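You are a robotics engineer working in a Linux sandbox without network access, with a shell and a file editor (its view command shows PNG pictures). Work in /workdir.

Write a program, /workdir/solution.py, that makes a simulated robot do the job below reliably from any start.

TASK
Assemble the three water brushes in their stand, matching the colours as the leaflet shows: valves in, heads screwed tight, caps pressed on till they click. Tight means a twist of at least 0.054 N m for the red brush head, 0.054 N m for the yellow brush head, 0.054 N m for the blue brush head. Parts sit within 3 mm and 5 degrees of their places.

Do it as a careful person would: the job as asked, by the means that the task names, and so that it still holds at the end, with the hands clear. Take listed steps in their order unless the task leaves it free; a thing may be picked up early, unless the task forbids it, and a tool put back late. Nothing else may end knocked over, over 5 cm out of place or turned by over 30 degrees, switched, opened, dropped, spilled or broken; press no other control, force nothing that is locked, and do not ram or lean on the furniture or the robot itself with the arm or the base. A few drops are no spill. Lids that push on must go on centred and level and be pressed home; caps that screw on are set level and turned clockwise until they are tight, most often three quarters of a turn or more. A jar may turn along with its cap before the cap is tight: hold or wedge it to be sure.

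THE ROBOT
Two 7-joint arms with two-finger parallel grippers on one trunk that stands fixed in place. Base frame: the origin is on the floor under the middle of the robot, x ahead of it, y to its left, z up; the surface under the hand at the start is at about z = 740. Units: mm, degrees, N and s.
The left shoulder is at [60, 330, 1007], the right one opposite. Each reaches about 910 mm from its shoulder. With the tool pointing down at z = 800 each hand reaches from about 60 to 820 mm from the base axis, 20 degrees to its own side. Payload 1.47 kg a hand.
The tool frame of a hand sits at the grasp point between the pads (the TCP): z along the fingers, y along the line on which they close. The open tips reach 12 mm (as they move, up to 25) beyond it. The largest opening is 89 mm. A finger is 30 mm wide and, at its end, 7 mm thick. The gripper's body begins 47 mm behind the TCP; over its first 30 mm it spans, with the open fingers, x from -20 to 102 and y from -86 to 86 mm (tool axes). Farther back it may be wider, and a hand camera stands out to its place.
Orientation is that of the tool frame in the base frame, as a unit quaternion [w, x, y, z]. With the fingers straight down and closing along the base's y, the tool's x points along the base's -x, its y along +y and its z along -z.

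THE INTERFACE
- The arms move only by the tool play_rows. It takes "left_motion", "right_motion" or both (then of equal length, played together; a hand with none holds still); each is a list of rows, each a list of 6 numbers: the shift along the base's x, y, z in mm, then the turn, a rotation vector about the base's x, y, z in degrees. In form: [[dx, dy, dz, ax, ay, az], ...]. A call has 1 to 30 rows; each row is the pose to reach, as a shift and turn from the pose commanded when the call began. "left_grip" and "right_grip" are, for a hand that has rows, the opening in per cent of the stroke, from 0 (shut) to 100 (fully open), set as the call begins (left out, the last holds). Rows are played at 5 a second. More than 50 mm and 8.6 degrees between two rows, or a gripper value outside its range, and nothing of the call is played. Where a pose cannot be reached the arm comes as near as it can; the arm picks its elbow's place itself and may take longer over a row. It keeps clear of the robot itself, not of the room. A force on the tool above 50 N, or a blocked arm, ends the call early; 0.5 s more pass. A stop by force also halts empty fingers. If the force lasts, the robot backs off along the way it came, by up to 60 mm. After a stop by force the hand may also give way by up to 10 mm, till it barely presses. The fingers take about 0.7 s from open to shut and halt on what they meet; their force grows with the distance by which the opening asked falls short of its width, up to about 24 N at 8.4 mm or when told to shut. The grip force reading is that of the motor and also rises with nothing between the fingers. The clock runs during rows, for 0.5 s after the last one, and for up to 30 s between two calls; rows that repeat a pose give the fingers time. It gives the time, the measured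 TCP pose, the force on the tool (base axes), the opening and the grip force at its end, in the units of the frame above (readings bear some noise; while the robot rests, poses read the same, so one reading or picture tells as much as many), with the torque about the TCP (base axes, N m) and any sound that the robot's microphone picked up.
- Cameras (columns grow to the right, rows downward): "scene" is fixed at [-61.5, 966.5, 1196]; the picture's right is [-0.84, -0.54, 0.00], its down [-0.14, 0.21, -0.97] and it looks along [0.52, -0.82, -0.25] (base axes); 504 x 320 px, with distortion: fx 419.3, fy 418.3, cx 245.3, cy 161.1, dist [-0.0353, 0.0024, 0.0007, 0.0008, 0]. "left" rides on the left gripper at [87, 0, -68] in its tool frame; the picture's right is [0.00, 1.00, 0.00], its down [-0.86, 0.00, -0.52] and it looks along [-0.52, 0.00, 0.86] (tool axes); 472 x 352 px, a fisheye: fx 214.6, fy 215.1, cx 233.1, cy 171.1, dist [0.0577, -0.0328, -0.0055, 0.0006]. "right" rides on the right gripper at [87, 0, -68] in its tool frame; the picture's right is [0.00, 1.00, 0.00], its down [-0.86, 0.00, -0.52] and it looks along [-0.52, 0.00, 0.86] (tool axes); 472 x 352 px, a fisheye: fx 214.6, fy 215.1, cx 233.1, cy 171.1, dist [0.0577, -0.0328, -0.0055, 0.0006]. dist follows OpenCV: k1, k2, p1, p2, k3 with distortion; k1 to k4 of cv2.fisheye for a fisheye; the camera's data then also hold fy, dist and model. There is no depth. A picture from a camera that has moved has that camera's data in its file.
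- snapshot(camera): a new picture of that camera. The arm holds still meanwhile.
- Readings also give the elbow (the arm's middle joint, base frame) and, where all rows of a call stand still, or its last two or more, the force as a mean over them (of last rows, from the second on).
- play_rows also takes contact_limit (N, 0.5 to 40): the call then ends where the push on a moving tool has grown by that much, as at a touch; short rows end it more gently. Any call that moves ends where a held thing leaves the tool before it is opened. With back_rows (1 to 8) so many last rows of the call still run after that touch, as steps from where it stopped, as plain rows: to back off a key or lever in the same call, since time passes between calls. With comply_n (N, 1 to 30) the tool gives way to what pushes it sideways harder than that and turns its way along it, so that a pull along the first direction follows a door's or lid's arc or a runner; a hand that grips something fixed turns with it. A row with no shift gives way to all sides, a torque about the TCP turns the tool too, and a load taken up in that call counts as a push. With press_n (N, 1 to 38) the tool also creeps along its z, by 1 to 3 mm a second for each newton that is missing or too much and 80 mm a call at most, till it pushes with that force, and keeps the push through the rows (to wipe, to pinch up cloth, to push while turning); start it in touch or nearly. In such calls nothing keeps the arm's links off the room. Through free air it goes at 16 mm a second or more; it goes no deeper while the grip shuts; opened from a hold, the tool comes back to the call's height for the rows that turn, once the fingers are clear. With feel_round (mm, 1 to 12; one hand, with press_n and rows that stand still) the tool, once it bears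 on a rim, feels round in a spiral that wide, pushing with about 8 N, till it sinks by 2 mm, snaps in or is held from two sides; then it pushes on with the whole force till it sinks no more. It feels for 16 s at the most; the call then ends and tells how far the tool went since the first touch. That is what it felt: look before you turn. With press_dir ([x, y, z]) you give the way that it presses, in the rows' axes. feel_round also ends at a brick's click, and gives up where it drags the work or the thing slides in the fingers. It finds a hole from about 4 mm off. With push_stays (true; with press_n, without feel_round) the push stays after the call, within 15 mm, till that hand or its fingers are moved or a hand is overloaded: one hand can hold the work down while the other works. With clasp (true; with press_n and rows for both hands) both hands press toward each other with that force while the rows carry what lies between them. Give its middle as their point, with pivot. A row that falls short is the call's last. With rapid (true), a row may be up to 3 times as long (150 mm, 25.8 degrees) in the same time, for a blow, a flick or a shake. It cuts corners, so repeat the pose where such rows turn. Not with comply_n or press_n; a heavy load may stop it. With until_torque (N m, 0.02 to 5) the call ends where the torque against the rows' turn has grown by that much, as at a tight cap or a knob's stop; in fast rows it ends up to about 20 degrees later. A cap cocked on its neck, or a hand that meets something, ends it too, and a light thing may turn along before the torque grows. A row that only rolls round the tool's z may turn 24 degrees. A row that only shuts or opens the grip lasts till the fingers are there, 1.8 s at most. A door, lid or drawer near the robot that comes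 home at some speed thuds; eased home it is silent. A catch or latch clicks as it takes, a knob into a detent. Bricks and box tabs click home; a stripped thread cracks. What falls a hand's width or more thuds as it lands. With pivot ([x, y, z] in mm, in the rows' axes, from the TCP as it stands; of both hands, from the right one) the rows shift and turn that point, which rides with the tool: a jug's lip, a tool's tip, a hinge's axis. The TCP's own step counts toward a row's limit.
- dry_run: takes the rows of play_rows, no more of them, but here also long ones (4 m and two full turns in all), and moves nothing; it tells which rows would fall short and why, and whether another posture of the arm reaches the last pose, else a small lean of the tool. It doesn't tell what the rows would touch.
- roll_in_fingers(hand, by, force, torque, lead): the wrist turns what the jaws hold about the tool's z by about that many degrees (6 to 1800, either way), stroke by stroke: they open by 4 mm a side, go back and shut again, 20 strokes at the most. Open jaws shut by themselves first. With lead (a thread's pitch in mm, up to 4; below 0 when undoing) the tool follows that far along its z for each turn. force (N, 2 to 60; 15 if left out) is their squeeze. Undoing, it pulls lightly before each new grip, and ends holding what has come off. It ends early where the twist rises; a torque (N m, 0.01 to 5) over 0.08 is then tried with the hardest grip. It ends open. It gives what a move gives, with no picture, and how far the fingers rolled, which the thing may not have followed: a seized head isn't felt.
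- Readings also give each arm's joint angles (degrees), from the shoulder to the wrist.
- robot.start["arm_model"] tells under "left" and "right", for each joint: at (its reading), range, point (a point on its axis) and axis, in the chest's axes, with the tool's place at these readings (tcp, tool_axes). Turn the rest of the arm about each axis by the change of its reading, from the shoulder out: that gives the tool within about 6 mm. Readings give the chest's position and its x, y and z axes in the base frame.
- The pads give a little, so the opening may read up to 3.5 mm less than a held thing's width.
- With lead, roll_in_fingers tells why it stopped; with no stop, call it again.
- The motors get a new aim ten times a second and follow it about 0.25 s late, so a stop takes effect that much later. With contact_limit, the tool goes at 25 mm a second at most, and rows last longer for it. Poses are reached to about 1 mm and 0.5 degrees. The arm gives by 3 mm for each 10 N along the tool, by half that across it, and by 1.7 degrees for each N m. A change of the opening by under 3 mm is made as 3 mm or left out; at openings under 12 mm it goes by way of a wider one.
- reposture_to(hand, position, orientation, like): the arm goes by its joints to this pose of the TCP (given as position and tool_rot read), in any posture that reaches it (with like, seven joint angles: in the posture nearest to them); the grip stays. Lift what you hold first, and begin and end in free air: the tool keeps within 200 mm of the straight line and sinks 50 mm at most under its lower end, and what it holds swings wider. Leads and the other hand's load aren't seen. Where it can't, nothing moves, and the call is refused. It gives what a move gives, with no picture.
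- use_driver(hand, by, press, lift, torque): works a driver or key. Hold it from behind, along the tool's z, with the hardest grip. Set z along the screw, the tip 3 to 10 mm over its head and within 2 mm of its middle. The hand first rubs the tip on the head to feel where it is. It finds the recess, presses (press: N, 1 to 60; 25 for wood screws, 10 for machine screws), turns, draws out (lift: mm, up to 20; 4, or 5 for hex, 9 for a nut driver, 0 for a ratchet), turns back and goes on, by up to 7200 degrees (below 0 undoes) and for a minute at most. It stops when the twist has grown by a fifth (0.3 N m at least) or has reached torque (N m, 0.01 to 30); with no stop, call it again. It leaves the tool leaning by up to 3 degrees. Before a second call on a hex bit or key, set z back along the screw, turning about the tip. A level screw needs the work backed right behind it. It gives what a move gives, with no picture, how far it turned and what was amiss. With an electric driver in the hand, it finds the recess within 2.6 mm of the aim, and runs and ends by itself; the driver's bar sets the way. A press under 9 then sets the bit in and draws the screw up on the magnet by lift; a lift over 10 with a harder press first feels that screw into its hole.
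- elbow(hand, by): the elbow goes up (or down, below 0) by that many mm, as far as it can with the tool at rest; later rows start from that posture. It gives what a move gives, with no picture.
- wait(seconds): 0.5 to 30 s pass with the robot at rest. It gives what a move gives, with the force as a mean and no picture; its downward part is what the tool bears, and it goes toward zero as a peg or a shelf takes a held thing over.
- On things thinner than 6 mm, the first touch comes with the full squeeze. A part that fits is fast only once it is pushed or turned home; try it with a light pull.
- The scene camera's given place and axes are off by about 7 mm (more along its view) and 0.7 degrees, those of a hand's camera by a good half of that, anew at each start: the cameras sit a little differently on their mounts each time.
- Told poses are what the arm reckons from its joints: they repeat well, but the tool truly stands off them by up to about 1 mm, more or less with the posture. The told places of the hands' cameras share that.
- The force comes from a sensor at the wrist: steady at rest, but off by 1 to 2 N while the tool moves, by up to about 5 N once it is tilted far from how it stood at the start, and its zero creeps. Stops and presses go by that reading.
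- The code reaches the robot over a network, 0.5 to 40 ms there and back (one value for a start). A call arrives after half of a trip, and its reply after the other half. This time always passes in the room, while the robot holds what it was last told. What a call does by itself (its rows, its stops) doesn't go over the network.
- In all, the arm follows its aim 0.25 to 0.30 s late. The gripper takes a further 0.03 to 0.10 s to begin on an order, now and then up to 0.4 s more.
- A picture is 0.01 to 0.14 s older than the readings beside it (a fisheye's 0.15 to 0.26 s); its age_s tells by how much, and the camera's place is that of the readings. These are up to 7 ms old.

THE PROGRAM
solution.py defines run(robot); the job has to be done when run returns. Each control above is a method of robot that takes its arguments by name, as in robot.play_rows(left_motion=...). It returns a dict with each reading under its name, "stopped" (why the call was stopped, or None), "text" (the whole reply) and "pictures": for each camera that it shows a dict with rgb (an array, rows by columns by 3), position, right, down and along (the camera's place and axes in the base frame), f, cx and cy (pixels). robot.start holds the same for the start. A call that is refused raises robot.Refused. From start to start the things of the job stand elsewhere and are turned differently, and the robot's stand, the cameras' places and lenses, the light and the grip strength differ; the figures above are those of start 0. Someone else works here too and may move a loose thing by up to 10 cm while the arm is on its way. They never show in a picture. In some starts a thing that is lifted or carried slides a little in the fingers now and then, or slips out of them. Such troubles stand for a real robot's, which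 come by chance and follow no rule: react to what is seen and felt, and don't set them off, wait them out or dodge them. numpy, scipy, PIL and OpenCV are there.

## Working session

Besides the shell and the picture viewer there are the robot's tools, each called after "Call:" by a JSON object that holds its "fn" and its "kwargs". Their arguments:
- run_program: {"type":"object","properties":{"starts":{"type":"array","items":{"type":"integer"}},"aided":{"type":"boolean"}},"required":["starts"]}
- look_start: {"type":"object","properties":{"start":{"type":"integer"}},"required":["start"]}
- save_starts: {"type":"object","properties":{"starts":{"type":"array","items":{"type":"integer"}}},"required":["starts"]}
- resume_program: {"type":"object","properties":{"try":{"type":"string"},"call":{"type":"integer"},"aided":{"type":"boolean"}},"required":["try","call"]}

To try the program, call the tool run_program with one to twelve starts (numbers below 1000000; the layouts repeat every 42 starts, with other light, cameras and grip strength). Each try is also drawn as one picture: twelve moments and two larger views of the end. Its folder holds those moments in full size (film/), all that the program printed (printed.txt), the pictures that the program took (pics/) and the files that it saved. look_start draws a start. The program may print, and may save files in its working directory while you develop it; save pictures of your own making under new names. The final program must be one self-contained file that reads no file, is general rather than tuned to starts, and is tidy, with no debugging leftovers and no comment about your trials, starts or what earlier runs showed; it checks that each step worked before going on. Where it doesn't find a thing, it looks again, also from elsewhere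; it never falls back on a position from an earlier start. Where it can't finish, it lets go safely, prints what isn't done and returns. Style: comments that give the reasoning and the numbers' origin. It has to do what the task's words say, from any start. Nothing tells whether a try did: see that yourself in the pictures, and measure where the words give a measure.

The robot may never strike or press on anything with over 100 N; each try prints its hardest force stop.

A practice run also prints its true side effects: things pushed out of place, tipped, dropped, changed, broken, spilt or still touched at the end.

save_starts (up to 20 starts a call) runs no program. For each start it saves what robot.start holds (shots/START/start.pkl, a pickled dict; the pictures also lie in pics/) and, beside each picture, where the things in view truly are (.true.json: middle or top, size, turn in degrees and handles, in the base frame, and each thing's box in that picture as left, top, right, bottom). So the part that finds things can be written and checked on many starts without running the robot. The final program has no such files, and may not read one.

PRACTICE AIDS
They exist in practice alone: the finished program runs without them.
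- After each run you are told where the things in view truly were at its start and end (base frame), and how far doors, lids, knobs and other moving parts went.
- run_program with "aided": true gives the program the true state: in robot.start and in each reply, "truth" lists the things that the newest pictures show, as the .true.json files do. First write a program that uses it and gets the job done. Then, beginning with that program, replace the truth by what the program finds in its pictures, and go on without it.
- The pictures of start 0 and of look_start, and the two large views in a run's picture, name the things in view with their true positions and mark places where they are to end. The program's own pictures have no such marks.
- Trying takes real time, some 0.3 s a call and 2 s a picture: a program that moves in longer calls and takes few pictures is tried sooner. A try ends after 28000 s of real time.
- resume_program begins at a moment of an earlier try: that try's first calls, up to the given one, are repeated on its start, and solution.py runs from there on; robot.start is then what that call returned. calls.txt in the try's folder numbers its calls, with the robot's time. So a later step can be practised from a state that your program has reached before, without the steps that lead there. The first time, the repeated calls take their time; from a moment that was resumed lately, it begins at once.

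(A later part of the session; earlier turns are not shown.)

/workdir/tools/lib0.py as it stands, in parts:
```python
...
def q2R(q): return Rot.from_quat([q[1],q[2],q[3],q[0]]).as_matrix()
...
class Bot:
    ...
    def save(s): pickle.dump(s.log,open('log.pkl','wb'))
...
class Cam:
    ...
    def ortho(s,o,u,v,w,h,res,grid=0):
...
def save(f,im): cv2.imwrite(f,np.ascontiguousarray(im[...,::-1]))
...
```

Call:
{"fn": "run_program", "kwargs": {"starts": [13], "aided": true}}

```text
start 13: the program ran to its end; ended at 84 s after 60 calls; force stops 0; side effects: none; picture: runs/014_start13/film.png
truly, at the start (base frame, mm): water brush stand middle [608.0, -126.0, 758.0], turned 178.0 degrees; red water brush barrel middle [610.0, 58.0, 768.0], turned -88.0 degrees; flow valve middle [702.0, 211.0, 760.0], turned 16.0 degrees; yellow water brush barrel middle [606.0, 182.0, 768.0], turned -88.0 degrees; flow valve middle [614.0, 148.0, 755.0], turned 91.0 degrees; blue water brush barrel middle [608.0, 120.0, 768.0], turned -88.0 degrees; flow valve middle [655.0, 108.0, 755.0], turned 101.0 degrees; red brush head middle [637.0, -334.0, 758.0], turned -140.0 degrees; red brush cap middle [631.0, -489.0, 750.0], turned -126.0 degrees; yellow brush head middle [615.0, -268.0, 758.0], turned -29.0 degrees; yellow brush cap middle [566.0, -338.0, 759.0], turned 8.0 degrees; blue brush head middle [544.0, -253.0, 758.0], turned -53.0 degrees; blue brush cap middle [726.0, -271.0, 759.0], turned 13.0 degrees; water brush parts board middle [637.0, 121.0, 751.0], turned -88.0 degrees; water brush parts board middle [631.0, -329.0, 748.0], turned -89.0 degrees
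truly, at the end (base frame, mm): water brush stand middle [608.0, -126.0, 758.0], turned 178.0 degrees; red water brush barrel middle [610.0, 58.0, 768.0], turned -88.0 degrees; flow valve middle [702.0, 211.0, 760.0], turned 16.0 degrees; yellow water brush barrel middle [606.0, 182.0, 768.0], turned -88.0 degrees; flow valve middle [614.0, 148.0, 755.0], turned 91.0 degrees; blue water brush barrel middle [608.0, 120.0, 768.0], turned -88.0 degrees; flow valve middle [655.0, 108.0, 755.0], turned 101.0 degrees; red brush head middle [637.0, -334.0, 758.0], turned -140.0 degrees; red brush cap middle [631.0, -489.0, 750.0], turned -126.0 degrees; yellow brush head middle [615.0, -268.0, 758.0], turned -29.0 degrees; yellow brush cap middle [566.0, -338.0, 759.0], turned 8.0 degrees; blue brush head middle [544.0, -253.0, 758.0], turned -53.0 degrees; blue brush cap middle [726.0, -271.0, 759.0], turned 13.0 degrees
[0.0, -0.3, 0.2] T [0.01, -0.01, 0.03] w 88.8 0.0 stop None {}
real 41.41584539413452
go right t 38.6 p [ 479.7 -300.3 1049.9] err [0. 0. 0.] [0. 0. 0.] F [0.2, 0.0, -0.3] T [0.0, 0.03, 0.0] w 88.8 0.1 stop None {}
ok  [  0. -11.   3. 115.   1.  76. 100.] [-3.  -0.1  2.6  0.2  0.6 -0.2 -0.4] 41.2
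ok  [  0. -11.   3. 115.   1.  76. 140.] [-2.  -0.1  1.9  0.2  0.3 -0.1 -0.2] 42.8
ok  [  0. -11.   3. 115.   1.  76. 150.] [-3.  -0.1  2.7  0.1  0.5 -0.1 -0.4] 43.8
ok  [  0. -11.   3. 115.   1.  76. 155.] [-3.4 -0.1  3.1  0.1  0.6  0.  -0.5] 44.6
ok  [  0. -11.   3. 115.   1.  76. 160.] [-3.8 -0.1  3.6  0.1  0.6  0.  -0.7] 45.5
ok  [  0. -11.   3. 115.   1.  76. 165.] [-4.3 -0.1  4.   0.1  0.7  0.  -0.6] 46.4
ok  [  0. -11.   3. 115.   1.  76. 170.] [-4.8 -0.1  4.4  0.   0.8  0.  -0.6] 47.3
ok  [  0. -11.   3. 115.   1.  76.   0.] [ 0.1  0.  -0.2  0.1  0.1 -0.1  0.1] 51.4
ok  [   0.  -11.    3.  115.    1.   76. -150.] [ 2.7 -0.1 -2.5  0.2 -0.4 -0.2  0.4] 55.1
ok  [   0.  -11.    3.  115.    1.   76. -160.] [ 3.6 -0.1 -3.3  0.2 -0.5 -0.2  0.6] 56.1
ok  [   0.  -11.    3.  115.    1.   76. -170.] [ 4.6 -0.1 -4.2  0.1 -0.7 -0.2  0.5] 57.0
ok  [  0. -11.   3. 115.   1.  76.   0.] [ 0.6  0.1 -0.6  0.  -0.1  0.2 -0.1] 61.1
ok  [-18. -12.  20. 115.   4.  76.   0.] [ 1.7  0.3 -1.6 -0.1 -0.3  0.   0.1] 62.2
ok  [-38. -15.  37. 115.   9.  77.  -4.] [ 1.7  0.5 -1.4 -0.1 -0.4  0.1  0.3] 63.4
ok  [  2. -11.   2. 115.   0.  76.   4.] [-0.1  0.1  0.2 -0.   0.   0.  -0.2] 65.0
ok  [  0. -11.   3. 115.  40.  60.   4.] [ 0.1  0.1 -0.1 -0.2 -0.2  0.3  0.1] 66.5
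ok  [  0. -11.   3. 115.  80.  40.   4.] [ 2.9  0.  -2.6 -0.1 -0.9 -0.4  0.5] 68.1
ok  [  0. -11.   3. 115. 120.  20.   4.] [ 3.1  0.  -2.8  0.  -0.4 -0.5 -0.1] 69.6
ok  [  0. -11.   3. 115. 150.  20.   4.] [ 1.7  0.  -1.7  0.1  0.1  0.2 -0.2] 71.0
ok  [  0. -11.   3. 115. 160.  20.   4.] [ 0.7 -0.1 -0.6  0.1  1.   0.  -1. ] 72.0
ok  [  0. -11.   3. 115. 120. -20.   4.] [ 1.4  0.  -1.4 -0.1  0.4 -0.1 -0.8] 73.5
ok  [  0. -11.   3. 115.  60. -20.   4.] [ 1.9  0.2 -1.5 -0.6  1.8 -0.3 -2.3] 75.5
ok  [  0. -11.   3. 115.   0. -30.   4.] [ 1.1 -0.1 -0.4  0.   1.8  0.2 -1.9] 77.4
ok  [  0. -11.   3. 115.   0. -70.   4.] [ 1.7 -0.1 -1.4  0.1  0.   0.1 -0.4] 79.0
ok  [  0. -11.   3. 115.   0. -85.   4.] [ 1.7  0.1 -1.4  0.  -0.2 -0.1 -0.6] 80.1
ok  [  0. -11.   3. 115.   0. -30.   4.] [ 1.7  0.1 -1.6  0.1  0.  -0.4 -0.2] 81.9
ok  [  0. -11.   3. 115.   0.  20.   4.] [-0.7 -0.1  0.6  0.1  0.8 -0.2 -0.9] 83.7
real 88.81249666213989
```

```bash
cd /workdir; cat > /tmp/t.py <<'E'
import sys; sys.path.insert(0,'tools')
from lib0 import *
L=pickle.load(open('runs/014_start13/log.pkl','rb'))
ims=[]
for l in L:
    h=l['cam']; p=np.array(l['read'][h+'_position']); R=q2R(l['read'][h+'_tool_rot']); c=Cam(l['pic'])
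    pl=np.array(l['read']['left_position']); Rl=q2R(l['read']['left_tool_rot'])
    print(l['tag'],h,R.T@(c.p-p),l['read']['left_width'])
    if l['tag'] in('side2',): ims.append(c.ortho(pl+Z*100,Rl[:,0],Rl[:,2],240,280,0.4,10))
    if l['tag'] in('front40','front22','front100'): ims.append(c.ortho(pl+Z*100,Rl[:,1],Rl[:,2],180,280,0.4,10))
save('v/a.png',np.hstack(ims))
E
python3 /tmp/t.py
```

```text
side right [ 85.36  -1.12 -68.18] 88.8
front100 right [ 85.4   -1.12 -68.04] 88.8
own100 left [ 86.5    0.28 -67.  ] 88.8
front60 right [ 85.4   -1.12 -68.04] 52.8
own60 left [ 86.5    0.28 -67.  ] 52.8
front40 right [ 85.4   -1.12 -68.04] 36.0
own40 left [ 86.5    0.28 -67.  ] 36.0
front22 right [ 85.4   -1.12 -68.04] 20.0
own22 left [ 86.5    0.28 -67.  ] 20.0
front0 right [ 85.4   -1.12 -68.04] 0.0
own0 left [ 86.5    0.28 -67.  ] 0.0
side2 right [ 85.4   -1.12 -68.04] 26.7
far right [ 85.72  -1.5  -68.25] 26.7
far2 right [ 85.55  -1.1  -68.35] 26.7
```

View /workdir/v/a.png

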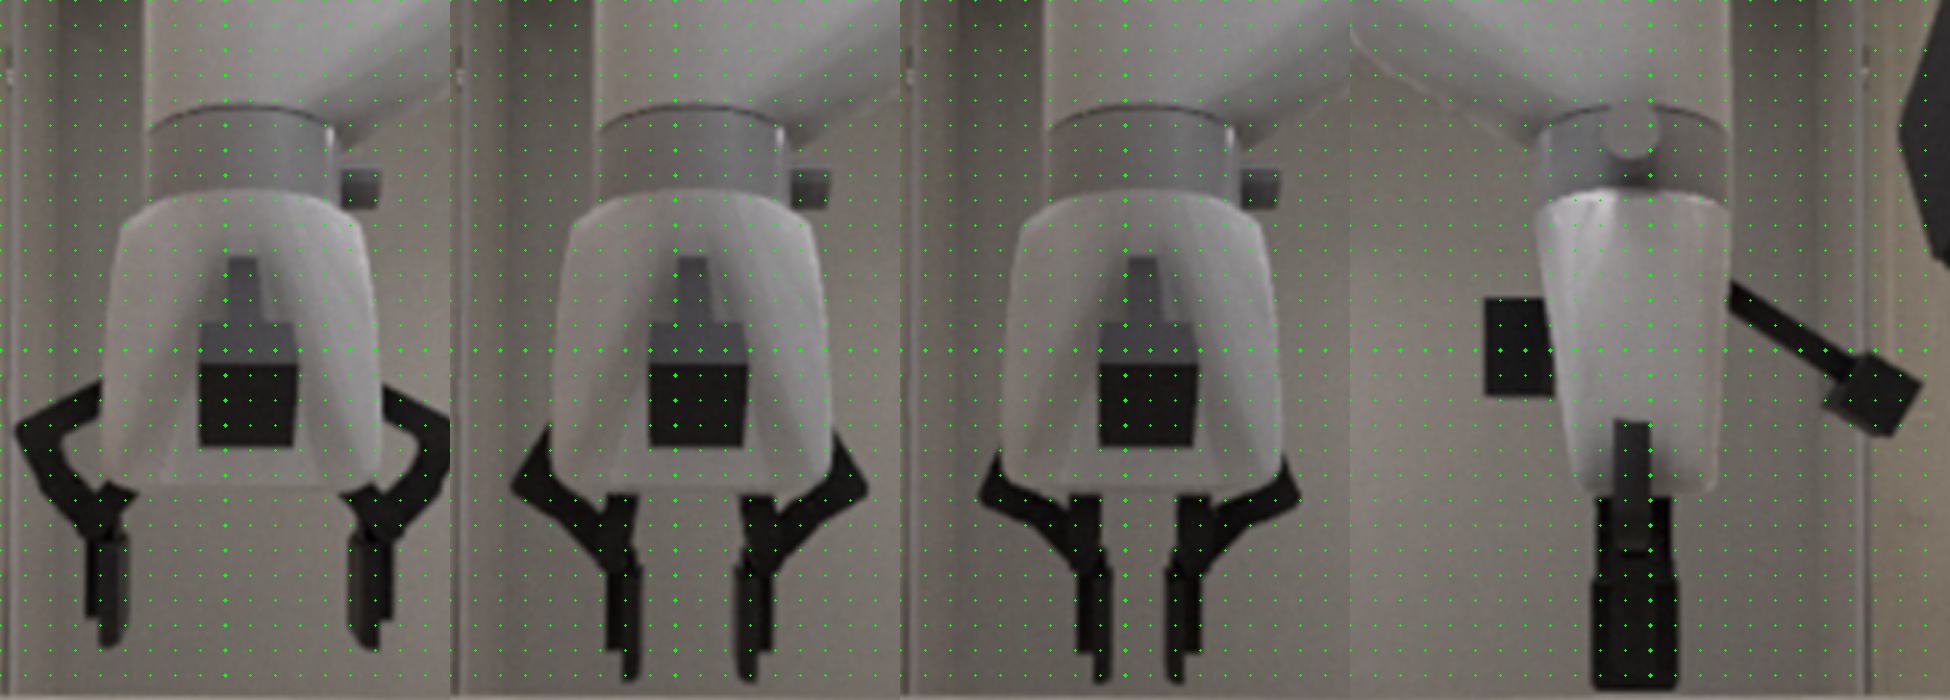

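```bash
cd /workdir
mkdir -p src; cat > src/a_base.py <<'E'
"""Assembles three water brushes in their stand, in the leaflet's order: barrels, valves, heads, caps.

Lengths are in mm and angles in degrees, in the base frame unless said otherwise.
"""
import itertools

import cv2
import numpy as np
from scipy.optimize import least_squares
from scipy.spatial.transform import Rotation

HANDS = ("left", "right")
COLOURS = ("red", "yellow", "blue")
X, Y, Z = np.eye(3)

# Sizes of the things, measured on rectified close-up pictures and by touch.
TABLE = 740.0
BOARD_TOP = TABLE + 9
STAND_SIZE = np.array([176.0, 72.0, 36.0])
STAND_TOP = TABLE + STAND_SIZE[2]
SOCKET_SIZE = np.array([21.0, 16.0])
SOCKET_DEPTH = 28.0
SOCKET_PITCH = 56.0
DOT_OFFSET = 25.0          # from a socket to its coloured dot
DOT_RADIUS = 7.5
STAND_OFFSET = 4.0         # from the row of sockets to the stand's middle, toward the dots
LEAFLET_SIZE = np.array([420.0, 297.0])
LEAFLET_LEAN = 27.0

# Round parts as stacked cones (from, to, radius there, radius here), counted from the end that goes down.
# The barrel's flat body is given apart; only its neck is round.
BARREL_BODY = np.array([20.0, 15.0, 90.0])
SHAPES = {
    "barrel": [(90, 102, 6.3, 6.3)],
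    "valve": [(0, 10, 3.6, 3.6), (10, 20, 5.9, 5.9), (20, 22, 3.0, 3.0)],
    "head": [(0, 27, 10.0, 10.0), (27, 34, 8.0, 8.0), (34, 43, 8.0, 5.0), (43, 58, 5.0, 1.0)],
    "cap": [(0, 49, 10.0, 10.0)],
}
LENGTH = {kind: shape[-1][1] for kind, shape in SHAPES.items()}


class Trouble(Exception):
    """A step did not work out; the caller looks again or gives up."""


def unit(v):
    v = np.asarray(v, float)
    return v / np.linalg.norm(v, axis=-1, keepdims=True)


def turn(axis, degrees):
    return cv2.Rodrigues(np.radians(degrees) * np.asarray(axis, float))[0]


def turn_between(R_from, R_to):
    """The rotation vector, in degrees about the base's axes, that takes one orientation to the other."""
    return Rotation.from_matrix(R_to @ R_from.T).as_rotvec(degrees=True)


def heading(degrees):
    return turn(Z, degrees)[:, 0]


def heading_of(v):
    return float(np.degrees(np.arctan2(v[1], v[0])))


def angle(u, v):
    return float(np.degrees(np.arccos(np.clip(unit(u) @ unit(v), -1, 1))))


def frame(z, x_near):
    """Axes with the given z, and with x as near to x_near as it can be."""
    z = unit(z)
    x = unit(x_near - z * (x_near @ z))
    return np.column_stack([x, np.cross(z, x), z])


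def grid(*ranges):
    return np.array(list(itertools.product(*ranges)), float)


class Pose:
    """A place p and axes R (as columns)."""

    def __init__(self, p, R):
        self.p, self.R = np.array(p, float), np.array(R, float)

    def __call__(self, local):
        return np.asarray(local, float) @ self.R.T + self.p

    def __matmul__(self, other):
        return Pose(self(other.p), self.R @ other.R)

    def __add__(self, shift):
        return Pose(self.p + shift, self.R)

    def local(self, points):
        return (np.asarray(points, float) - self.p) @ self.R

    def inverse(self):
        return Pose(-self.p @ self.R, self.R.T)

    def nudged(self, change):
        """Shifted by change[:3] and turned by change[3:] (degrees), both in its own axes."""
        return self @ Pose(change[:3], turn(change[3:], 1.0))

    def toward(self, other, share):
        return Pose(self.p + share * (other.p - self.p), turn(turn_between(self.R, other.R), share) @ self.R)

    @property
    def axis(self):
        return self.R[:, 2]


E
cat > src/b_world.py <<'E'
# ---------------------------------------------------------------- what stands on the table

class Solid:
    """A box, or a cylinder along its z, by its middle and half sizes."""

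    def __init__(self, pose, half, round_=False):
        self.pose, self.half, self.round = pose, np.array(half, float), round_

    def distance(self, points):
        q = np.abs(self.pose.local(points))
        if self.round:
            q = np.column_stack([np.hypot(q[:, 0], q[:, 1]), q[:, 2]]) - self.half[1:]
        else:
            q = q - self.half
        return np.linalg.norm(np.maximum(q, 0), axis=1) + np.minimum(q.max(axis=1), 0)


def block(pose, middle, size, round_=False):
    return Solid(Pose(pose(middle), pose.R), np.array(size) / 2, round_)


class Part:
    """A barrel, valve, head or cap. Its pose sits on the end that goes down, with z toward the other end."""

    def __init__(self, kind, colour, pose):
        self.kind, self.colour, self.pose = kind, colour, pose

    def __str__(self):
        return self.kind if self.kind == "valve" else f"{self.colour} {self.kind}"

    def at(self, pose):
        return Part(self.kind, self.colour, pose)

    @property
    def middle(self):
        """The middle of the piece that shows the part's colour."""
        return self.pose([0, 0, {"barrel": 51, "valve": 13, "head": 13.5, "cap": 24.5}[self.kind]])

    def solids(self):
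        out = [block(self.pose, [0, 0, (a + b) / 2], [2 * max(ra, rb), 2 * max(ra, rb), b - a], True)
               for a, b, ra, rb in SHAPES[self.kind]]
        if self.kind == "barrel":
            out.append(block(self.pose, [0, 0, BARREL_BODY[2] / 2], BARREL_BODY))
        return out

    def balls(self):
        """Rows of (x, y, z, radius) that cover the part."""
        along = np.linspace(6, LENGTH[self.kind] - 6, 6)
        return np.column_stack([self.pose(np.outer(along, Z)), np.full(6, 7.0 if self.kind == "valve" else 11.0)])


class Board:
    """A parts board, by the middle of its top: it carries either two rails and a bar, or six pegs."""
    SIZE = 200.0
    RAILS = [((-58, 0, 6), (7, 156, 12)), ((-8, 0, 6), (7, 156, 12)), ((84, 0, 7), (20, 156, 14))]
    PEGS = [((x, y, 4), (12, 12, 8)) for x in (-45, 55) for y in (-62, 0, 62)]

    def __init__(self, pose, railed):
        self.pose, self.railed = pose, railed

    def solids(self):
        plate = block(self.pose, [0, 0, (TABLE - BOARD_TOP) / 2], [self.SIZE, self.SIZE, BOARD_TOP - TABLE])
        return [plate] + [block(self.pose, middle, size, not self.railed)
                          for middle, size in (self.RAILS if self.railed else self.PEGS)]


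class World:
    """What the robot believes about the table."""

    def __init__(self):
        self.stand = None      # Pose on the middle socket's mouth: x toward the blue socket or the red, y toward the dots
        self.slots = {}        # colour -> x of its socket in the stand's axes
        self.leaflet = None    # Pose on the middle of its lower edge: y up the sheet, z out of its face
        self.boards = []
        self.clutter = []      # solids round things that are no part of the job
        self.loose = []        # parts on the table
        self.built = {colour: [] for colour in COLOURS}   # kinds in each socket, from the bottom up
        self.cap_foot = 0

    def socket(self, colour):
        return Pose(self.stand([self.slots[colour], 0, 0]), self.stand.R)

    def seat(self, kind, colour):
        """Where a part sits when it is home."""
        above_floor = {"barrel": 0, "valve": 92, "head": 90, "cap": 117}[kind]
        return self.socket(colour) + Z * (above_floor - SOCKET_DEPTH)

    def solids(self, skip=(), skip_brush=None):
        out = list(self.clutter)
        for thing in self.boards + self.loose:
            if thing not in skip:
                out += thing.solids()
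        if self.leaflet is not None:
            out.append(block(self.leaflet, [0, LEAFLET_SIZE[1] / 2, -40], [*LEAFLET_SIZE, 80]))
        if self.stand is not None:
            out.append(block(self.stand, [0, STAND_OFFSET, -STAND_SIZE[2] / 2], STAND_SIZE))
            for colour, kinds in self.built.items():
                if colour != skip_brush:
                    for kind in kinds:
                        # A head that is not yet screwed down stands up to 12 mm higher, bristles included.
                        for lift in (0, 12) if kind == "head" and "cap" not in kinds else (0,):
                            out += Part(kind, colour, self.seat(kind, colour) + Z * lift).solids()
        return out


def clearance(balls, solids, table=True):
    """The least gap between balls, as rows of (x, y, z, radius), and the solids or the table."""
    centres, radii = balls[:, :3], balls[:, 3]
    least = float((centres[:, 2] - radii).min() - TABLE) if table else 60.0
    low, high = (centres - radii[:, None]).min(axis=0), (centres + radii[:, None]).max(axis=0)
    for solid in solids:
        reach = np.abs(solid.pose.R) @ solid.half
        if np.maximum(low - solid.pose.p - reach, solid.pose.p - reach - high).max() < least:
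            least = min(least, float((solid.distance(centres) - radii).min()))
    return least


E
cat > src/c_arm.py <<'E'
# ---------------------------------------------------------------- the robot's shape and joints

STROKE = 88.8
FINGER_HALF_WIDTH = 15.0


def tip_depth(opening):
    """How far the fingertips reach beyond the TCP: they swing on 55 mm links, 12 mm when open and 25 at most."""
    return np.sqrt(55.0 ** 2 - (opening / 2 - 9) ** 2) - 30


def finger_balls(opening):
    """Points on both fingers, in tool axes: 7 mm thick over the last 12 mm, and 13 mm thick behind that."""
    across = np.linspace(-FINGER_HALF_WIDTH, FINGER_HALF_WIDTH, 9)
    outline = [(0, 0), (3.5, 0), (7, 0), (0, 6), (7, 6), (0, 12), (7, 12), (13, 12), (0, 20), (13, 20),
               (0, 30), (13, 30), (0, 45), (13, 45)]
    return np.array([(x, side * (opening / 2 + out), tip_depth(opening) - back, 0)
                     for x in across for side in (-1, 1) for out, back in outline])


def palm_balls(opening):
    """The rest of the hand, as the other hand's camera shows it: knuckles, body, a box on its back, the camera."""
    tip = tip_depth(opening)
    balls = [(x, side * (opening / 2 + out), tip - back, 9) for side in (-1, 1)
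             for x, out, back in ((0, 16, 52), (0, 28, 63), (0, 38, 70), (0, 46, 75), (-8, 7, 58), (8, 7, 58))]
    balls += [(x, y, -63, 14) for x in (-12, 12) for y in (-42, -21, 0, 21, 42)]
    balls += [(0, y, z, r) for y in (-26, 0, 26) for z, r in ((-85, 31), (-115, 36), (-150, 39))]
    balls += [(-46, y, z, 18) for y in (-9, 9) for z in (-100, -120)]
    balls += [(96, 0, -88, 24), (68, 0, -110, 12), (0, 0, -190, 56), (0, 0, -245, 48)]
    return np.array(balls, float)


def placed(balls, pose):
    return np.column_stack([pose(balls[:, :3]), balls[:, 3]])


class Arm:
    """Forward and inverse kinematics from the robot's own description of its joints."""

    def __init__(self, model, chest):
        self.at, self.range = np.array(model["at"]), np.array(model["range"])
        self.points, self.axes = np.array(model["point"]) + chest, unit(model["axis"])
        self.tool = Pose(np.array(model["tcp"]) + chest,
                         Rotation.from_matrix(np.array(model["tool_axes"]).T).as_matrix())

    def chain(self, joints):
        """The tool's pose, and each joint's point and axis."""
        R, shift, points, axes = np.eye(3), np.zeros(3), np.empty((7, 3)), np.empty((7, 3))
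        for i, change in enumerate(joints - self.at):
            points[i], axes[i] = R @ self.points[i] + shift, R @ self.axes[i]
            R = R @ turn(self.axes[i], change)
            shift = points[i] - R @ self.points[i]
        return Pose(shift, R) @ self.tool, points, axes

    def solve(self, pose, seed, margin=6.0):
        """Joints near the seed that reach the pose (damped least squares; 1 radian counts as 200 mm), or None."""
        joints, best = np.array(seed, float), np.inf
        for step in range(60):
            tool, points, axes = self.chain(joints)
            error = np.r_[pose.p - tool.p, 200 * cv2.Rodrigues(pose.R @ tool.R.T)[0].ravel()]
            size = np.linalg.norm(error)
            if size < 0.3:
                return joints
            if step % 8 == 7:
                if size > 0.9 * best:
                    break
                best = size
            J = np.vstack([np.cross(axes, tool.p - points).T, 200 * axes.T])
            change = J.T @ np.linalg.solve(J @ J.T + 150 * np.eye(6), error * min(1, 130 / size))
            joints = np.clip(joints + np.degrees(change), self.range[:, 0] + margin, self.range[:, 1] - margin)
        return None

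    def postures(self, pose, near):
        """Several ways to reach a pose: from the given joints, and from each way that the wrist can fold."""
        to_tool = pose.p - self.points[0]
        seeds = [near]
        for roll, bend in ((0, 60), (0, -40), (-85, 60), (85, 60), (-85, -50), (85, -50)):
            seed = np.array([heading_of(to_tool) * self.axes[0][2], 25, 0, 100, roll, bend, 0])
            tool, _, axes = self.chain(seed)
            seed[6] = np.degrees(np.arctan2(np.cross(tool.R[:, 0], pose.R[:, 0]) @ axes[6], tool.R[:, 0] @ pose.R[:, 0]))
            seeds.append(seed)
            if abs(seed[6]) > 120:
                seeds.append(np.r_[seed[:6], -np.sign(seed[6]) * 150])
        found = []
        for seed in seeds:
            joints = self.solve(pose, seed, margin=14)
            if joints is not None and all(np.abs(joints - other).max() > 15 for other in found):
                found.append(joints)
        return found

    def strain(self, joints):
        """A cost, in degrees of travel, of postures that leave little room: near a limit, stretched, or elbow low."""
        room = np.minimum(joints - self.range[:, 0], self.range[:, 1] - joints)
        elbow_height = self.chain(joints)[1][3, 2] - self.points[0][2]
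        return 4 * np.maximum(35 - room, 0).sum() + 6 * max(45 - joints[3], 0) + 2 * max(60 - elbow_height, 0)

    def balls(self, joints):
        """The links from the shoulder to the wrist. The forearm runs along the fifth axis, off the elbow's line."""
        _, points, axes = self.chain(joints)
        forearm = points[4] - axes[4] * ((points[4] - points[3]) @ axes[4])
        spans = ((points[1], points[3], 68, 5), (points[3], forearm, 62, 2), (forearm, points[4], 54, 8))
        return np.vstack([np.column_stack([np.linspace(a, b, n), np.full(n, r)]) for a, b, r, n in spans])


E
cat > src/d_motion.py <<'E'
# ---------------------------------------------------------------- moving

# The hand camera in tool axes as designed; each run measures how it really sits.
CAMERA = Pose([86.5, 0, -67.7], frame([-0.516, 0, 0.857], Y))
PARK_OUT = 520.0   # an idle hand waits this far to its own side, clear of everything the other one does


class Hand:
    """One arm with its gripper and camera."""

    def __init__(self, cell, name):
        self.cell, self.name = cell, name
        self.side = 1 if name == "left" else -1
        start = cell.robot.start
        self.arm = Arm(start["arm_model"][name], np.array(start["chest position"]))
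        self.mount = Pose(np.zeros(3), np.eye(3))   # the camera's true pose in its told pose
        self.held = None                            # the part in the fingers, in tool axes

    def read(self, what):
        return np.array(self.cell.reply[f"{self.name}_{what}"], float)

    @property
    def pose(self):
        w, x, y, z = self.read("tool_rot")
        return Pose(self.read("position"), Rotation.from_quat([x, y, z, w]).as_matrix())

    @property
    def joints(self):
        return self.read("joint angles")

    @property
    def opening(self):
        return float(self.read("width"))

    @property
    def other(self):
        return self.cell.hands[HANDS[self.name == "left"]]

    def tool_balls(self, opening=None):
        opening = self.opening if opening is None else opening
        balls = [finger_balls(opening)[::5], palm_balls(opening)]
        return np.vstack(balls + ([self.held.balls()] if self.held else []))

    def room(self, joints, solids, tool_balls):
        """The least gap of the whole arm to the table's things, to the other arm and to its own hand."""
        links, tool = self.arm.balls(joints), placed(tool_balls, self.arm.chain(joints)[0])
        other = np.vstack([self.other.arm.balls(self.other.joints), placed(palm_balls(STROKE), self.other.pose)])
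        mine = np.vstack([links, tool[tool[:, 3] > 12]])
        return min(clearance(np.vstack([links, tool]), solids), gap(mine, other) - 40,
                   gap(tool[tool[:, 2] < 2000][::2], links[:6]))

    def posture(self, pose, solids, near=None, need=8.0, opening=None, tool_balls=None):
        """The cheapest clear posture for a pose as (cost, joints), or None."""
        near = self.joints if near is None else near
        balls = self.tool_balls(opening) if tool_balls is None else tool_balls
        found = [(travel(near, joints) + self.arm.strain(joints), joints) for joints in self.arm.postures(pose, near)]
        for cost, joints in sorted(found, key=lambda option: option[0]):
            if self.room(joints, solids, balls) >= need:
                return cost, joints
        return None

    def route(self, goal, solids):
        """Postures to pass on the way to the goal: wherever the way is tight, it is lifted and drawn inward."""
        balls, way = self.tool_balls(), [self.joints, goal]
        ends = [self.room(joints, solids, balls) for joints in way]
        for _ in range(14):
            worst = (0.0, None, None)
            for i, (a, b) in enumerate(zip(way, way[1:])):
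                count = int(np.abs(b - a).max() / 3) + 2
                for share in np.linspace(0, 1, count + 1)[1:-1]:
                    joints = a + share * (b - a)
                    # 30 mm of room on the way; near an end, no more than that end has, plus a little per degree.
                    need = min(30, *(room - 2 + 0.4 * np.abs(joints - end).max() for room, end in zip(ends, (way[0], goal))))
                    lack = need - self.room(joints, solids, balls)
                    if lack > worst[0]:
                        worst = (lack, i, joints)
            lack, i, joints = worst
            if i is None:
                return way
            tool = self.arm.chain(joints)[0]
            inward = unit(self.arm.points[0] + 330 * X + Y * self.side * 60 - tool.p) * [1, 1, 0]
            options = [self.arm.solve(tool + (lack + 25) * step, joints) for step in (Z, Z + inward, 0.3 * Z + inward)]
            options = [option for option in options if option is not None]
            if not options:
                break
            way.insert(i + 1, max(options, key=lambda option: self.room(option, solids, balls)))
        raise Trouble(f"the {self.name} hand finds no clear way")

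    def go(self, goal, pose=None):
        """Goes by the joints to a posture, round the things on the table."""
        solids = self.cell.world.solids()
        try:
            way = self.route(goal, solids)
        except Trouble:
            self.hops(self.route(self.home(), solids))
            way = self.route(goal, solids)
        self.hops(way, pose)

    def hops(self, way, last_pose=None):
        for joints in way[1:]:
            self.hop(joints, last_pose if joints is way[-1] else None)

    def hop(self, goal, pose=None, depth=0):
        """The robot refuses a swing that sags or bulges much; halves of the same swing do neither."""
        pose = pose or self.arm.chain(goal)[0]
        x, y, z, w = Rotation.from_matrix(pose.R).as_quat().tolist()
        try:
            self.cell.call("reposture_to", hand=self.name, position=pose.p.tolist(), orientation=[w, x, y, z],
                           like=goal.tolist())
        except self.cell.robot.Refused:
            if depth == 3:
                self.glide(pose)
            else:
                self.hop((self.joints + goal) / 2, None, depth + 1)
                self.hop(goal, pose, depth + 1)
        if np.linalg.norm(self.pose.p - pose.p) > 12:
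            raise Trouble(f"the {self.name} hand was held up on its way")

    def home(self, out=330.0):
        """A posture high over the table's near edge, fingers down and forward."""
        pose = Pose([430, self.side * out, 1030], frame(-Z + 0.4 * X, X))
        return self.arm.solve(pose, [0, -10, 0, 120, 0, 50, 0])

    def park(self):
        if self.pose.p[1] * self.side < PARK_OUT - 30:
            self.go(self.home(PARK_OUT))

    def rows(self, rows, opening=None, **options):
        """Plays rows and tells why they stopped, or None."""
        options[f"{self.name}_motion"] = np.asarray(rows, float).tolist()
        if opening is not None:
            options[f"{self.name}_grip"] = float(np.clip(100 * opening / STROKE, 0, 100))
        return self.cell.call("play_rows", **options)["stopped"]

    def glide(self, pose, opening=None, step=35.0, rest=0, **options):
        """A straight move. Rows count from the measured pose, so the servo's steady error drops out."""
        while True:
            now = self.pose
            move = np.r_[pose.p - now.p, turn_between(now.R, pose.R)]
            count = int(max(np.linalg.norm(move[:3]) / step, np.linalg.norm(move[3:]) / 8)) + 1
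            rows = [move * min(1, (i + 1) / count) for i in range(count + rest)]
            stopped = self.rows(rows[:30], opening, **options)
            if stopped or count <= 30:
                return stopped

    def settle(self, pose, within=0.15):
        """Corrects what a move leaves over (up to 1 mm) until the reading is on the pose."""
        for _ in range(4):
            if np.linalg.norm(self.pose.p - pose.p) <= within:
                break
            self.glide(pose, rest=1)

    def grip(self, opening):
        self.rows(np.zeros((1, 6)), opening)

    def reach(self, pose, solids=None):
        """Goes to a pose by whatever way is clear."""
        found = self.posture(pose, self.cell.world.solids() if solids is None else solids, need=3)
        if found is None:
            raise Trouble(f"the {self.name} hand can't reach its place")
        self.go(found[1], pose)

    def picture(self, wait=True):
        """A picture is up to 0.26 s older than the readings, so the arm rests for it first."""
        if wait:
            self.cell.call("wait", seconds=0.5)
        return View(self.cell.robot.snapshot(camera=self.name)["pictures"][self.name], self)

    def viewpoint(self, target, eyes):
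        """The cheapest clear (joints, pose) that has the target in sight from one of the given camera places."""
        solids, now, balls = self.cell.world.solids(), self.pose, self.tool_balls()
        options = []
        for rank, eye in enumerate(eyes):
            ray = unit(target - eye)
            # The fingers hide the picture's lower third, so the target goes in its middle or up to 26 degrees higher.
            for roll, high in itertools.product(range(0, 360, 30), (0, 13, 26)):
                R = frame(ray, X + 0.01 * Y) @ turn(Z, roll) @ turn(X, -high)
                pose = Pose(eye, R) @ CAMERA.inverse()
                if pose.axis[2] < -0.4 and clearance(placed(balls, pose), solids) >= 15:
                    outward = unit((pose.p - self.arm.points[0]) * [1, 1, 0])
                    awkward = angle(pose.axis, 0.3 * outward - Z) + 0.15 * angle(pose.R[:, 0], outward)
                    options.append((30 * rank + awkward + 0.5 * np.linalg.norm(turn_between(now.R, pose.R)), pose))
        for _, pose in sorted(options, key=lambda option: option[0])[:25]:
            found = self.posture(pose, solids, need=15)
            if found:
                return found[1], pose
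        return None

    def look(self, target, eyes):
        found = self.viewpoint(target, eyes)
        if found is None:
            raise Trouble(f"the {self.name} hand finds no place to look from")
        self.go(*found)
        return self.picture()


def gap(balls, others):
    apart = np.linalg.norm(balls[:, None, :3] - others[None, :, :3], axis=2)
    return float((apart - balls[:, None, 3] - others[None, :, 3]).min())


def travel(a, b):
    """The cost of going between two postures; the last joint only spins the hand, so it counts less."""
    return float(np.linalg.norm((a - b) * [1, 1, 1, 1, 1, 1, 0.6]))


class Cell:
    """The robot, its latest readings and its picture of the table."""

    def __init__(self, robot):
        self.robot, self.reply, self.world = robot, robot.start, World()
        self.hands = {name: Hand(self, name) for name in HANDS}

    def call(self, what, **arguments):
        self.reply = getattr(self.robot, what)(**arguments)
        return self.reply


E
cat > exp/collect.py <<'E'
import pickle, time
LOG=[]
class View:
    def __init__(s,pic,hand):
        LOG.append(dict(tag=None,cam=hand.name,pic=pic,read={k:v for k,v in hand.cell.reply.items() if k not in('pictures','truth','text')}))
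def tag(t): LOG[-1]['tag']=t
def truth_world(w,T):
    for t in T.values():
        if 'size' not in t: continue
        n=t['name']; c=np.array(t['centre'],float); R=turn(Z,t['yaw'])
        if 'stand' in n: w.clutter.append(Solid(Pose(c,R),STAND_SIZE/2))
        elif 'leaflet' in n:
            back=R[:,1]*np.sign(R[0,1]); up=Z*np.cos(np.radians(27))+back*np.sin(np.radians(27)); x=np.cross(back,Z)
            w.leaflet=Pose([*(c-back*96.5)[:2],TABLE],np.column_stack([x,up,np.cross(x,up)]))
        else: w.clutter.append(Solid(Pose([*c[:2],(740+t['foot_top_z'][1])/2],R),[t['size'][0]/2+(20 if t['tilt']>45 else 0)]*2+[(t['foot_top_z'][1]-740)/2]))
def run(robot):
    t0=time.time(); cell=Cell(robot); T={}
    def note():
        for t in cell.reply.get('truth',[]): T[t['name'],tuple(np.round(np.array(t.get('centre',[0,0,0]))/1.0))]=t
    note(); w=cell.world
    w.leaflet=Pose([760,0,TABLE],np.column_stack([-Y,turn(Y,27)@Z,turn(Y,27)@-X]))
    for h in cell.hands.values():
        LOG.append(dict(tag='start',cam=h.name,pic=robot.start['pictures'][h.name],read={k:v for k,v in robot.start.items() if k not in('pictures','truth','text')}))
    cell.call('play_rows',left_motion=[[0]*6],right_motion=[[0]*6],left_grip=0,right_grip=0)
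    cell.hands['right'].park()
    for h in cell.hands.values():
        for eye,lean in (((520,370,1080),38),((520,90,1080),38),((660,230,1060),20)):
            R=frame(turn(Y,-lean)@-Z,X); eye=np.array(eye,float)*[1,h.side,1]
            h.reach(Pose(eye-R@CAMERA.p,R)); h.picture(); tag('survey'); cell.call('wait',seconds=0.5); note()
        w.clutter=[]; truth_world(w,T)
        st=[t for t in T.values() if 'stand' in t['name']][-1]; c=np.array([*st['centre'][:2],776.])
        out=heading_of(c-h.arm.points[0])
        for yaw,lean,hgt in ((0,55,75),(-115,0,60),(0,0,100),(115,0,60)):
            R=turn(Z,out+yaw)@frame(turn(Y,-lean)@-Z,X); ray=R@turn(Y,10)@CAMERA.axis
            eye=c+ray*(hgt-(R@-CAMERA.p)[2]*-1*-1)/ray[2]
            try: h.reach(Pose(eye-R@CAMERA.p,R)); h.picture(); tag('calib')
            except Trouble as e: print('calib',yaw,lean,e)
        for t in sorted(T.values(),key=lambda t:t.get('centre',[0,0])[1]):
            n=t['name']
            if not any(k in n for k in (('valve','blue water') if h.name=='left' else ('head','cap'))): continue
            c=np.array(t['centre'],float); a=heading(t['yaw']+90)
            views=[('top',[c+Z*135-X*k for k in (0,30,70)])]
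            if 'cap' in n: views+=[('end',[c+s*a*100+Z*100,c+s*a*80+Z*125]) for s in (1,-1)]
            else: views+=[('obl',[c+s*a*90+Z*110 for s in (1,-1)])]
            for k,eyes in views:
                try: h.look(c,eyes); tag((k,n,tuple(c)))
                except Trouble as e: print(k,n,e)
        h.park()
    pickle.dump(dict(log=LOG,truth=list(T.values())),open('log.pkl','wb'))
    print('real',time.time()-t0,len(LOG),'cpu',time.process_time())
E
cat src/[a-d]*.py exp/collect.py > solution.py
```

```text
(no output)
```

Call:
{"fn": "run_program", "kwargs": {"starts": [3,4,18], "aided": true}}

```text
start 3: the program ran to its end; ended at 163 s after 146 calls; force stops 0; side effects: none; picture: runs/015_start3/film.png
truly, at the start (base frame, mm): water brush stand middle [532.0, -1.0, 758.0], turned 67.0 degrees; red water brush barrel middle [606.0, 168.0, 768.0], turned -90.0 degrees; flow valve middle [680.0, 125.0, 751.0], turned -142.0 degrees; yellow water brush barrel middle [606.0, 292.0, 768.0], turned -90.0 degrees; blue water brush barrel middle [606.0, 230.0, 768.0], turned -90.0 degrees; flow valve middle [615.0, 138.0, 760.0], turned 101.0 degrees; red brush head middle [642.0, -354.0, 750.0], turned 7.0 degrees; red brush cap middle [663.0, -300.0, 759.0], turned -148.0 degrees; yellow brush head middle [555.0, -221.0, 759.0], turned -12.0 degrees; yellow brush cap middle [670.0, -127.0, 758.0], turned -15.0 degrees; blue brush head middle [452.0, -331.0, 750.0], turned -148.0 degrees; blue brush cap middle [648.0, -216.0, 759.0], turned -74.0 degrees; water brush parts board middle [635.0, 230.0, 751.0], turned -90.0 degrees; water brush parts board middle [635.0, -230.0, 748.0], turned -90.0 degrees
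truly, at the end (base frame, mm): water brush stand middle [532.0, -1.0, 758.0], turned 67.0 degrees; red water brush barrel middle [606.0, 168.0, 768.0], turned -90.0 degrees; flow valve middle [680.0, 125.0, 751.0], turned -142.0 degrees; yellow water brush barrel middle [606.0, 292.0, 768.0], turned -90.0 degrees; flow valve middle [682.0, 344.0, 746.0], turned -180.0 degrees; blue water brush barrel middle [606.0, 230.0, 768.0], turned -90.0 degrees; flow valve middle [615.0, 138.0, 760.0], turned 101.0 degrees; red brush head middle [642.0, -354.0, 750.0], turned 7.0 degrees; red brush cap middle [663.0, -300.0, 759.0], turned -148.0 degrees; yellow brush head middle [555.0, -221.0, 759.0], turned -12.0 degrees; yellow brush cap middle [670.0, -127.0, 758.0], turned -15.0 degrees; blue brush head middle [452.0, -331.0, 750.0], turned -148.0 degrees; blue brush cap middle [648.0, -216.0, 759.0], turned -74.0 degrees; red painting shirt middle [562.0, -537.0, 762.0], its own corners (two of the hem, then the upper outer ends) [[542.0, -579.0, 741.0], [577.0, -544.0, 762.0], [496.0, -621.0, 743.0], [637.0, -569.0, 741.0]], the middle of its top edge [484.0, -437.0, 744.0], 24% lying open
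real 272.8129029273987 39 cpu 11.177663482

start 4: the program ran to its end; ended at 169 s after 150 calls; force stops 0; side effects: none; picture: runs/015_start4/film.png
truly, at the start (base frame, mm): water brush stand middle [553.0, 67.0, 758.0], turned -54.0 degrees; red water brush barrel middle [618.0, 221.0, 768.0], turned -83.0 degrees; flow valve middle [801.0, 312.0, 746.0], turned -118.0 degrees; yellow water brush barrel middle [603.0, 344.0, 768.0], turned -83.0 degrees; flow valve middle [655.0, 450.0, 746.0], turned 166.0 degrees; blue water brush barrel middle [611.0, 283.0, 768.0], turned -83.0 degrees; flow valve middle [608.0, 253.0, 760.0], turned -169.0 degrees; red brush head middle [646.0, -9.0, 750.0], turned 92.0 degrees; red brush cap middle [660.0, -261.0, 759.0], turned 37.0 degrees; yellow brush head middle [718.0, -212.0, 759.0], turned 115.0 degrees; yellow brush cap middle [533.0, -164.0, 759.0], turned 147.0 degrees; blue brush head middle [729.0, -173.0, 758.0], turned -109.0 degrees; blue brush cap middle [723.0, -93.0, 759.0], turned -90.0 degrees; water brush parts board middle [635.0, -180.0, 748.0], turned -90.0 degrees; water brush parts board middle [639.0, 286.0, 751.0], turned -83.0 degrees
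truly, at the end (base frame, mm): water brush stand middle [553.0, 67.0, 758.0], turned -54.0 degrees; red water brush barrel middle [618.0, 221.0, 768.0], turned -83.0 degrees; flow valve middle [801.0, 312.0, 746.0], turned -118.0 degrees; yellow water brush barrel middle [603.0, 344.0, 768.0], turned -83.0 degrees; flow valve middle [655.0, 450.0, 746.0], turned 166.0 degrees; blue water brush barrel middle [611.0, 283.0, 768.0], turned -83.0 degrees; red brush head middle [646.0, -9.0, 750.0], turned 92.0 degrees; red brush cap middle [660.0, -261.0, 759.0], turned 37.0 degrees; yellow brush head middle [718.0, -212.0, 759.0], turned 115.0 degrees; yellow brush cap middle [533.0, -164.0, 759.0], turned 147.0 degrees; blue brush head middle [729.0, -173.0, 758.0], turned -109.0 degrees; blue brush cap middle [723.0, -93.0, 759.0], turned -90.0 degrees; red painting shirt middle [562.0, -487.0, 762.0], its own corners (two of the hem, then the upper outer ends) [[542.0, -529.0, 741.0], [577.0, -494.0, 762.0], [496.0, -571.0, 743.0], [637.0, -519.0, 741.0]], the middle of its top edge [484.0, -387.0, 744.0], 24% lying open; water brush parts board middle [639.0, 286.0, 751.0], turned -83.0 degrees
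real 291.88440895080566 39 cpu 11.390132423

start 18: the program ran to its end; ended at 175 s after 151 calls; force stops 0; side effects: none; picture: runs/015_start18/film.png
truly, at the start (base frame, mm): water brush stand middle [574.0, -113.0, 758.0], turned -16.0 degrees; red water brush barrel middle [609.0, 66.0, 768.0], turned -92.0 degrees; flow valve middle [772.0, 74.0, 750.0], turned 123.0 degrees; yellow water brush barrel middle [614.0, 190.0, 768.0], turned -92.0 degrees; flow valve middle [526.0, 190.0, 746.0], turned -86.0 degrees; blue water brush barrel middle [611.0, 128.0, 768.0], turned -92.0 degrees; red brush head middle [809.0, -312.0, 750.0], turned -172.0 degrees; red brush cap middle [720.0, -272.0, 759.0], turned -46.0 degrees; yellow brush head middle [617.0, -268.0, 759.0], turned -37.0 degrees; yellow brush cap middle [661.0, -317.0, 759.0], turned -79.0 degrees; blue brush head middle [535.0, -415.0, 759.0], turned -78.0 degrees; blue brush cap middle [563.0, -245.0, 759.0], turned -127.0 degrees; water brush parts board middle [640.0, 127.0, 751.0], turned -92.0 degrees; water brush parts board middle [635.0, -330.0, 748.0], turned -90.0 degrees
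truly, at the end (base frame, mm): water brush stand middle [574.0, -113.0, 758.0], turned -16.0 degrees; red water brush barrel middle [609.0, 66.0, 768.0], turned -92.0 degrees; flow valve middle [772.0, 74.0, 750.0], turned 123.0 degrees; yellow water brush barrel middle [614.0, 190.0, 768.0], turned -92.0 degrees; flow valve middle [526.0, 190.0, 746.0], turned -86.0 degrees; blue water brush barrel middle [611.0, 128.0, 768.0], turned -92.0 degrees; flow valve middle [738.0, 274.0, 746.0], turned -41.0 degrees; red brush head middle [809.0, -312.0, 750.0], turned -172.0 degrees; red brush cap middle [720.0, -272.0, 759.0], turned -46.0 degrees; yellow brush head middle [617.0, -268.0, 759.0], turned -37.0 degrees; yellow brush cap middle [661.0, -317.0, 759.0], turned -79.0 degrees; blue brush head middle [535.0, -415.0, 759.0], turned -78.0 degrees; blue brush cap middle [563.0, -245.0, 759.0], turned -127.0 degrees; red painting shirt middle [562.0, -637.0, 762.0], its own corners (two of the hem, then the upper outer ends) [[542.0, -679.0, 741.0], [577.0, -644.0, 762.0], [496.0, -721.0, 743.0], [637.0, -669.0, 741.0]], the middle of its top edge [484.0, -537.0, 744.0], 24% lying open; water brush parts board middle [635.0, -330.0, 748.0], turned -90.0 degrees
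real 293.01098799705505 39 cpu 12.659702334
```

```bash
ls /workdir/runs | tail -4
```

```text
014_start13
015_start18
015_start3
015_start4
```

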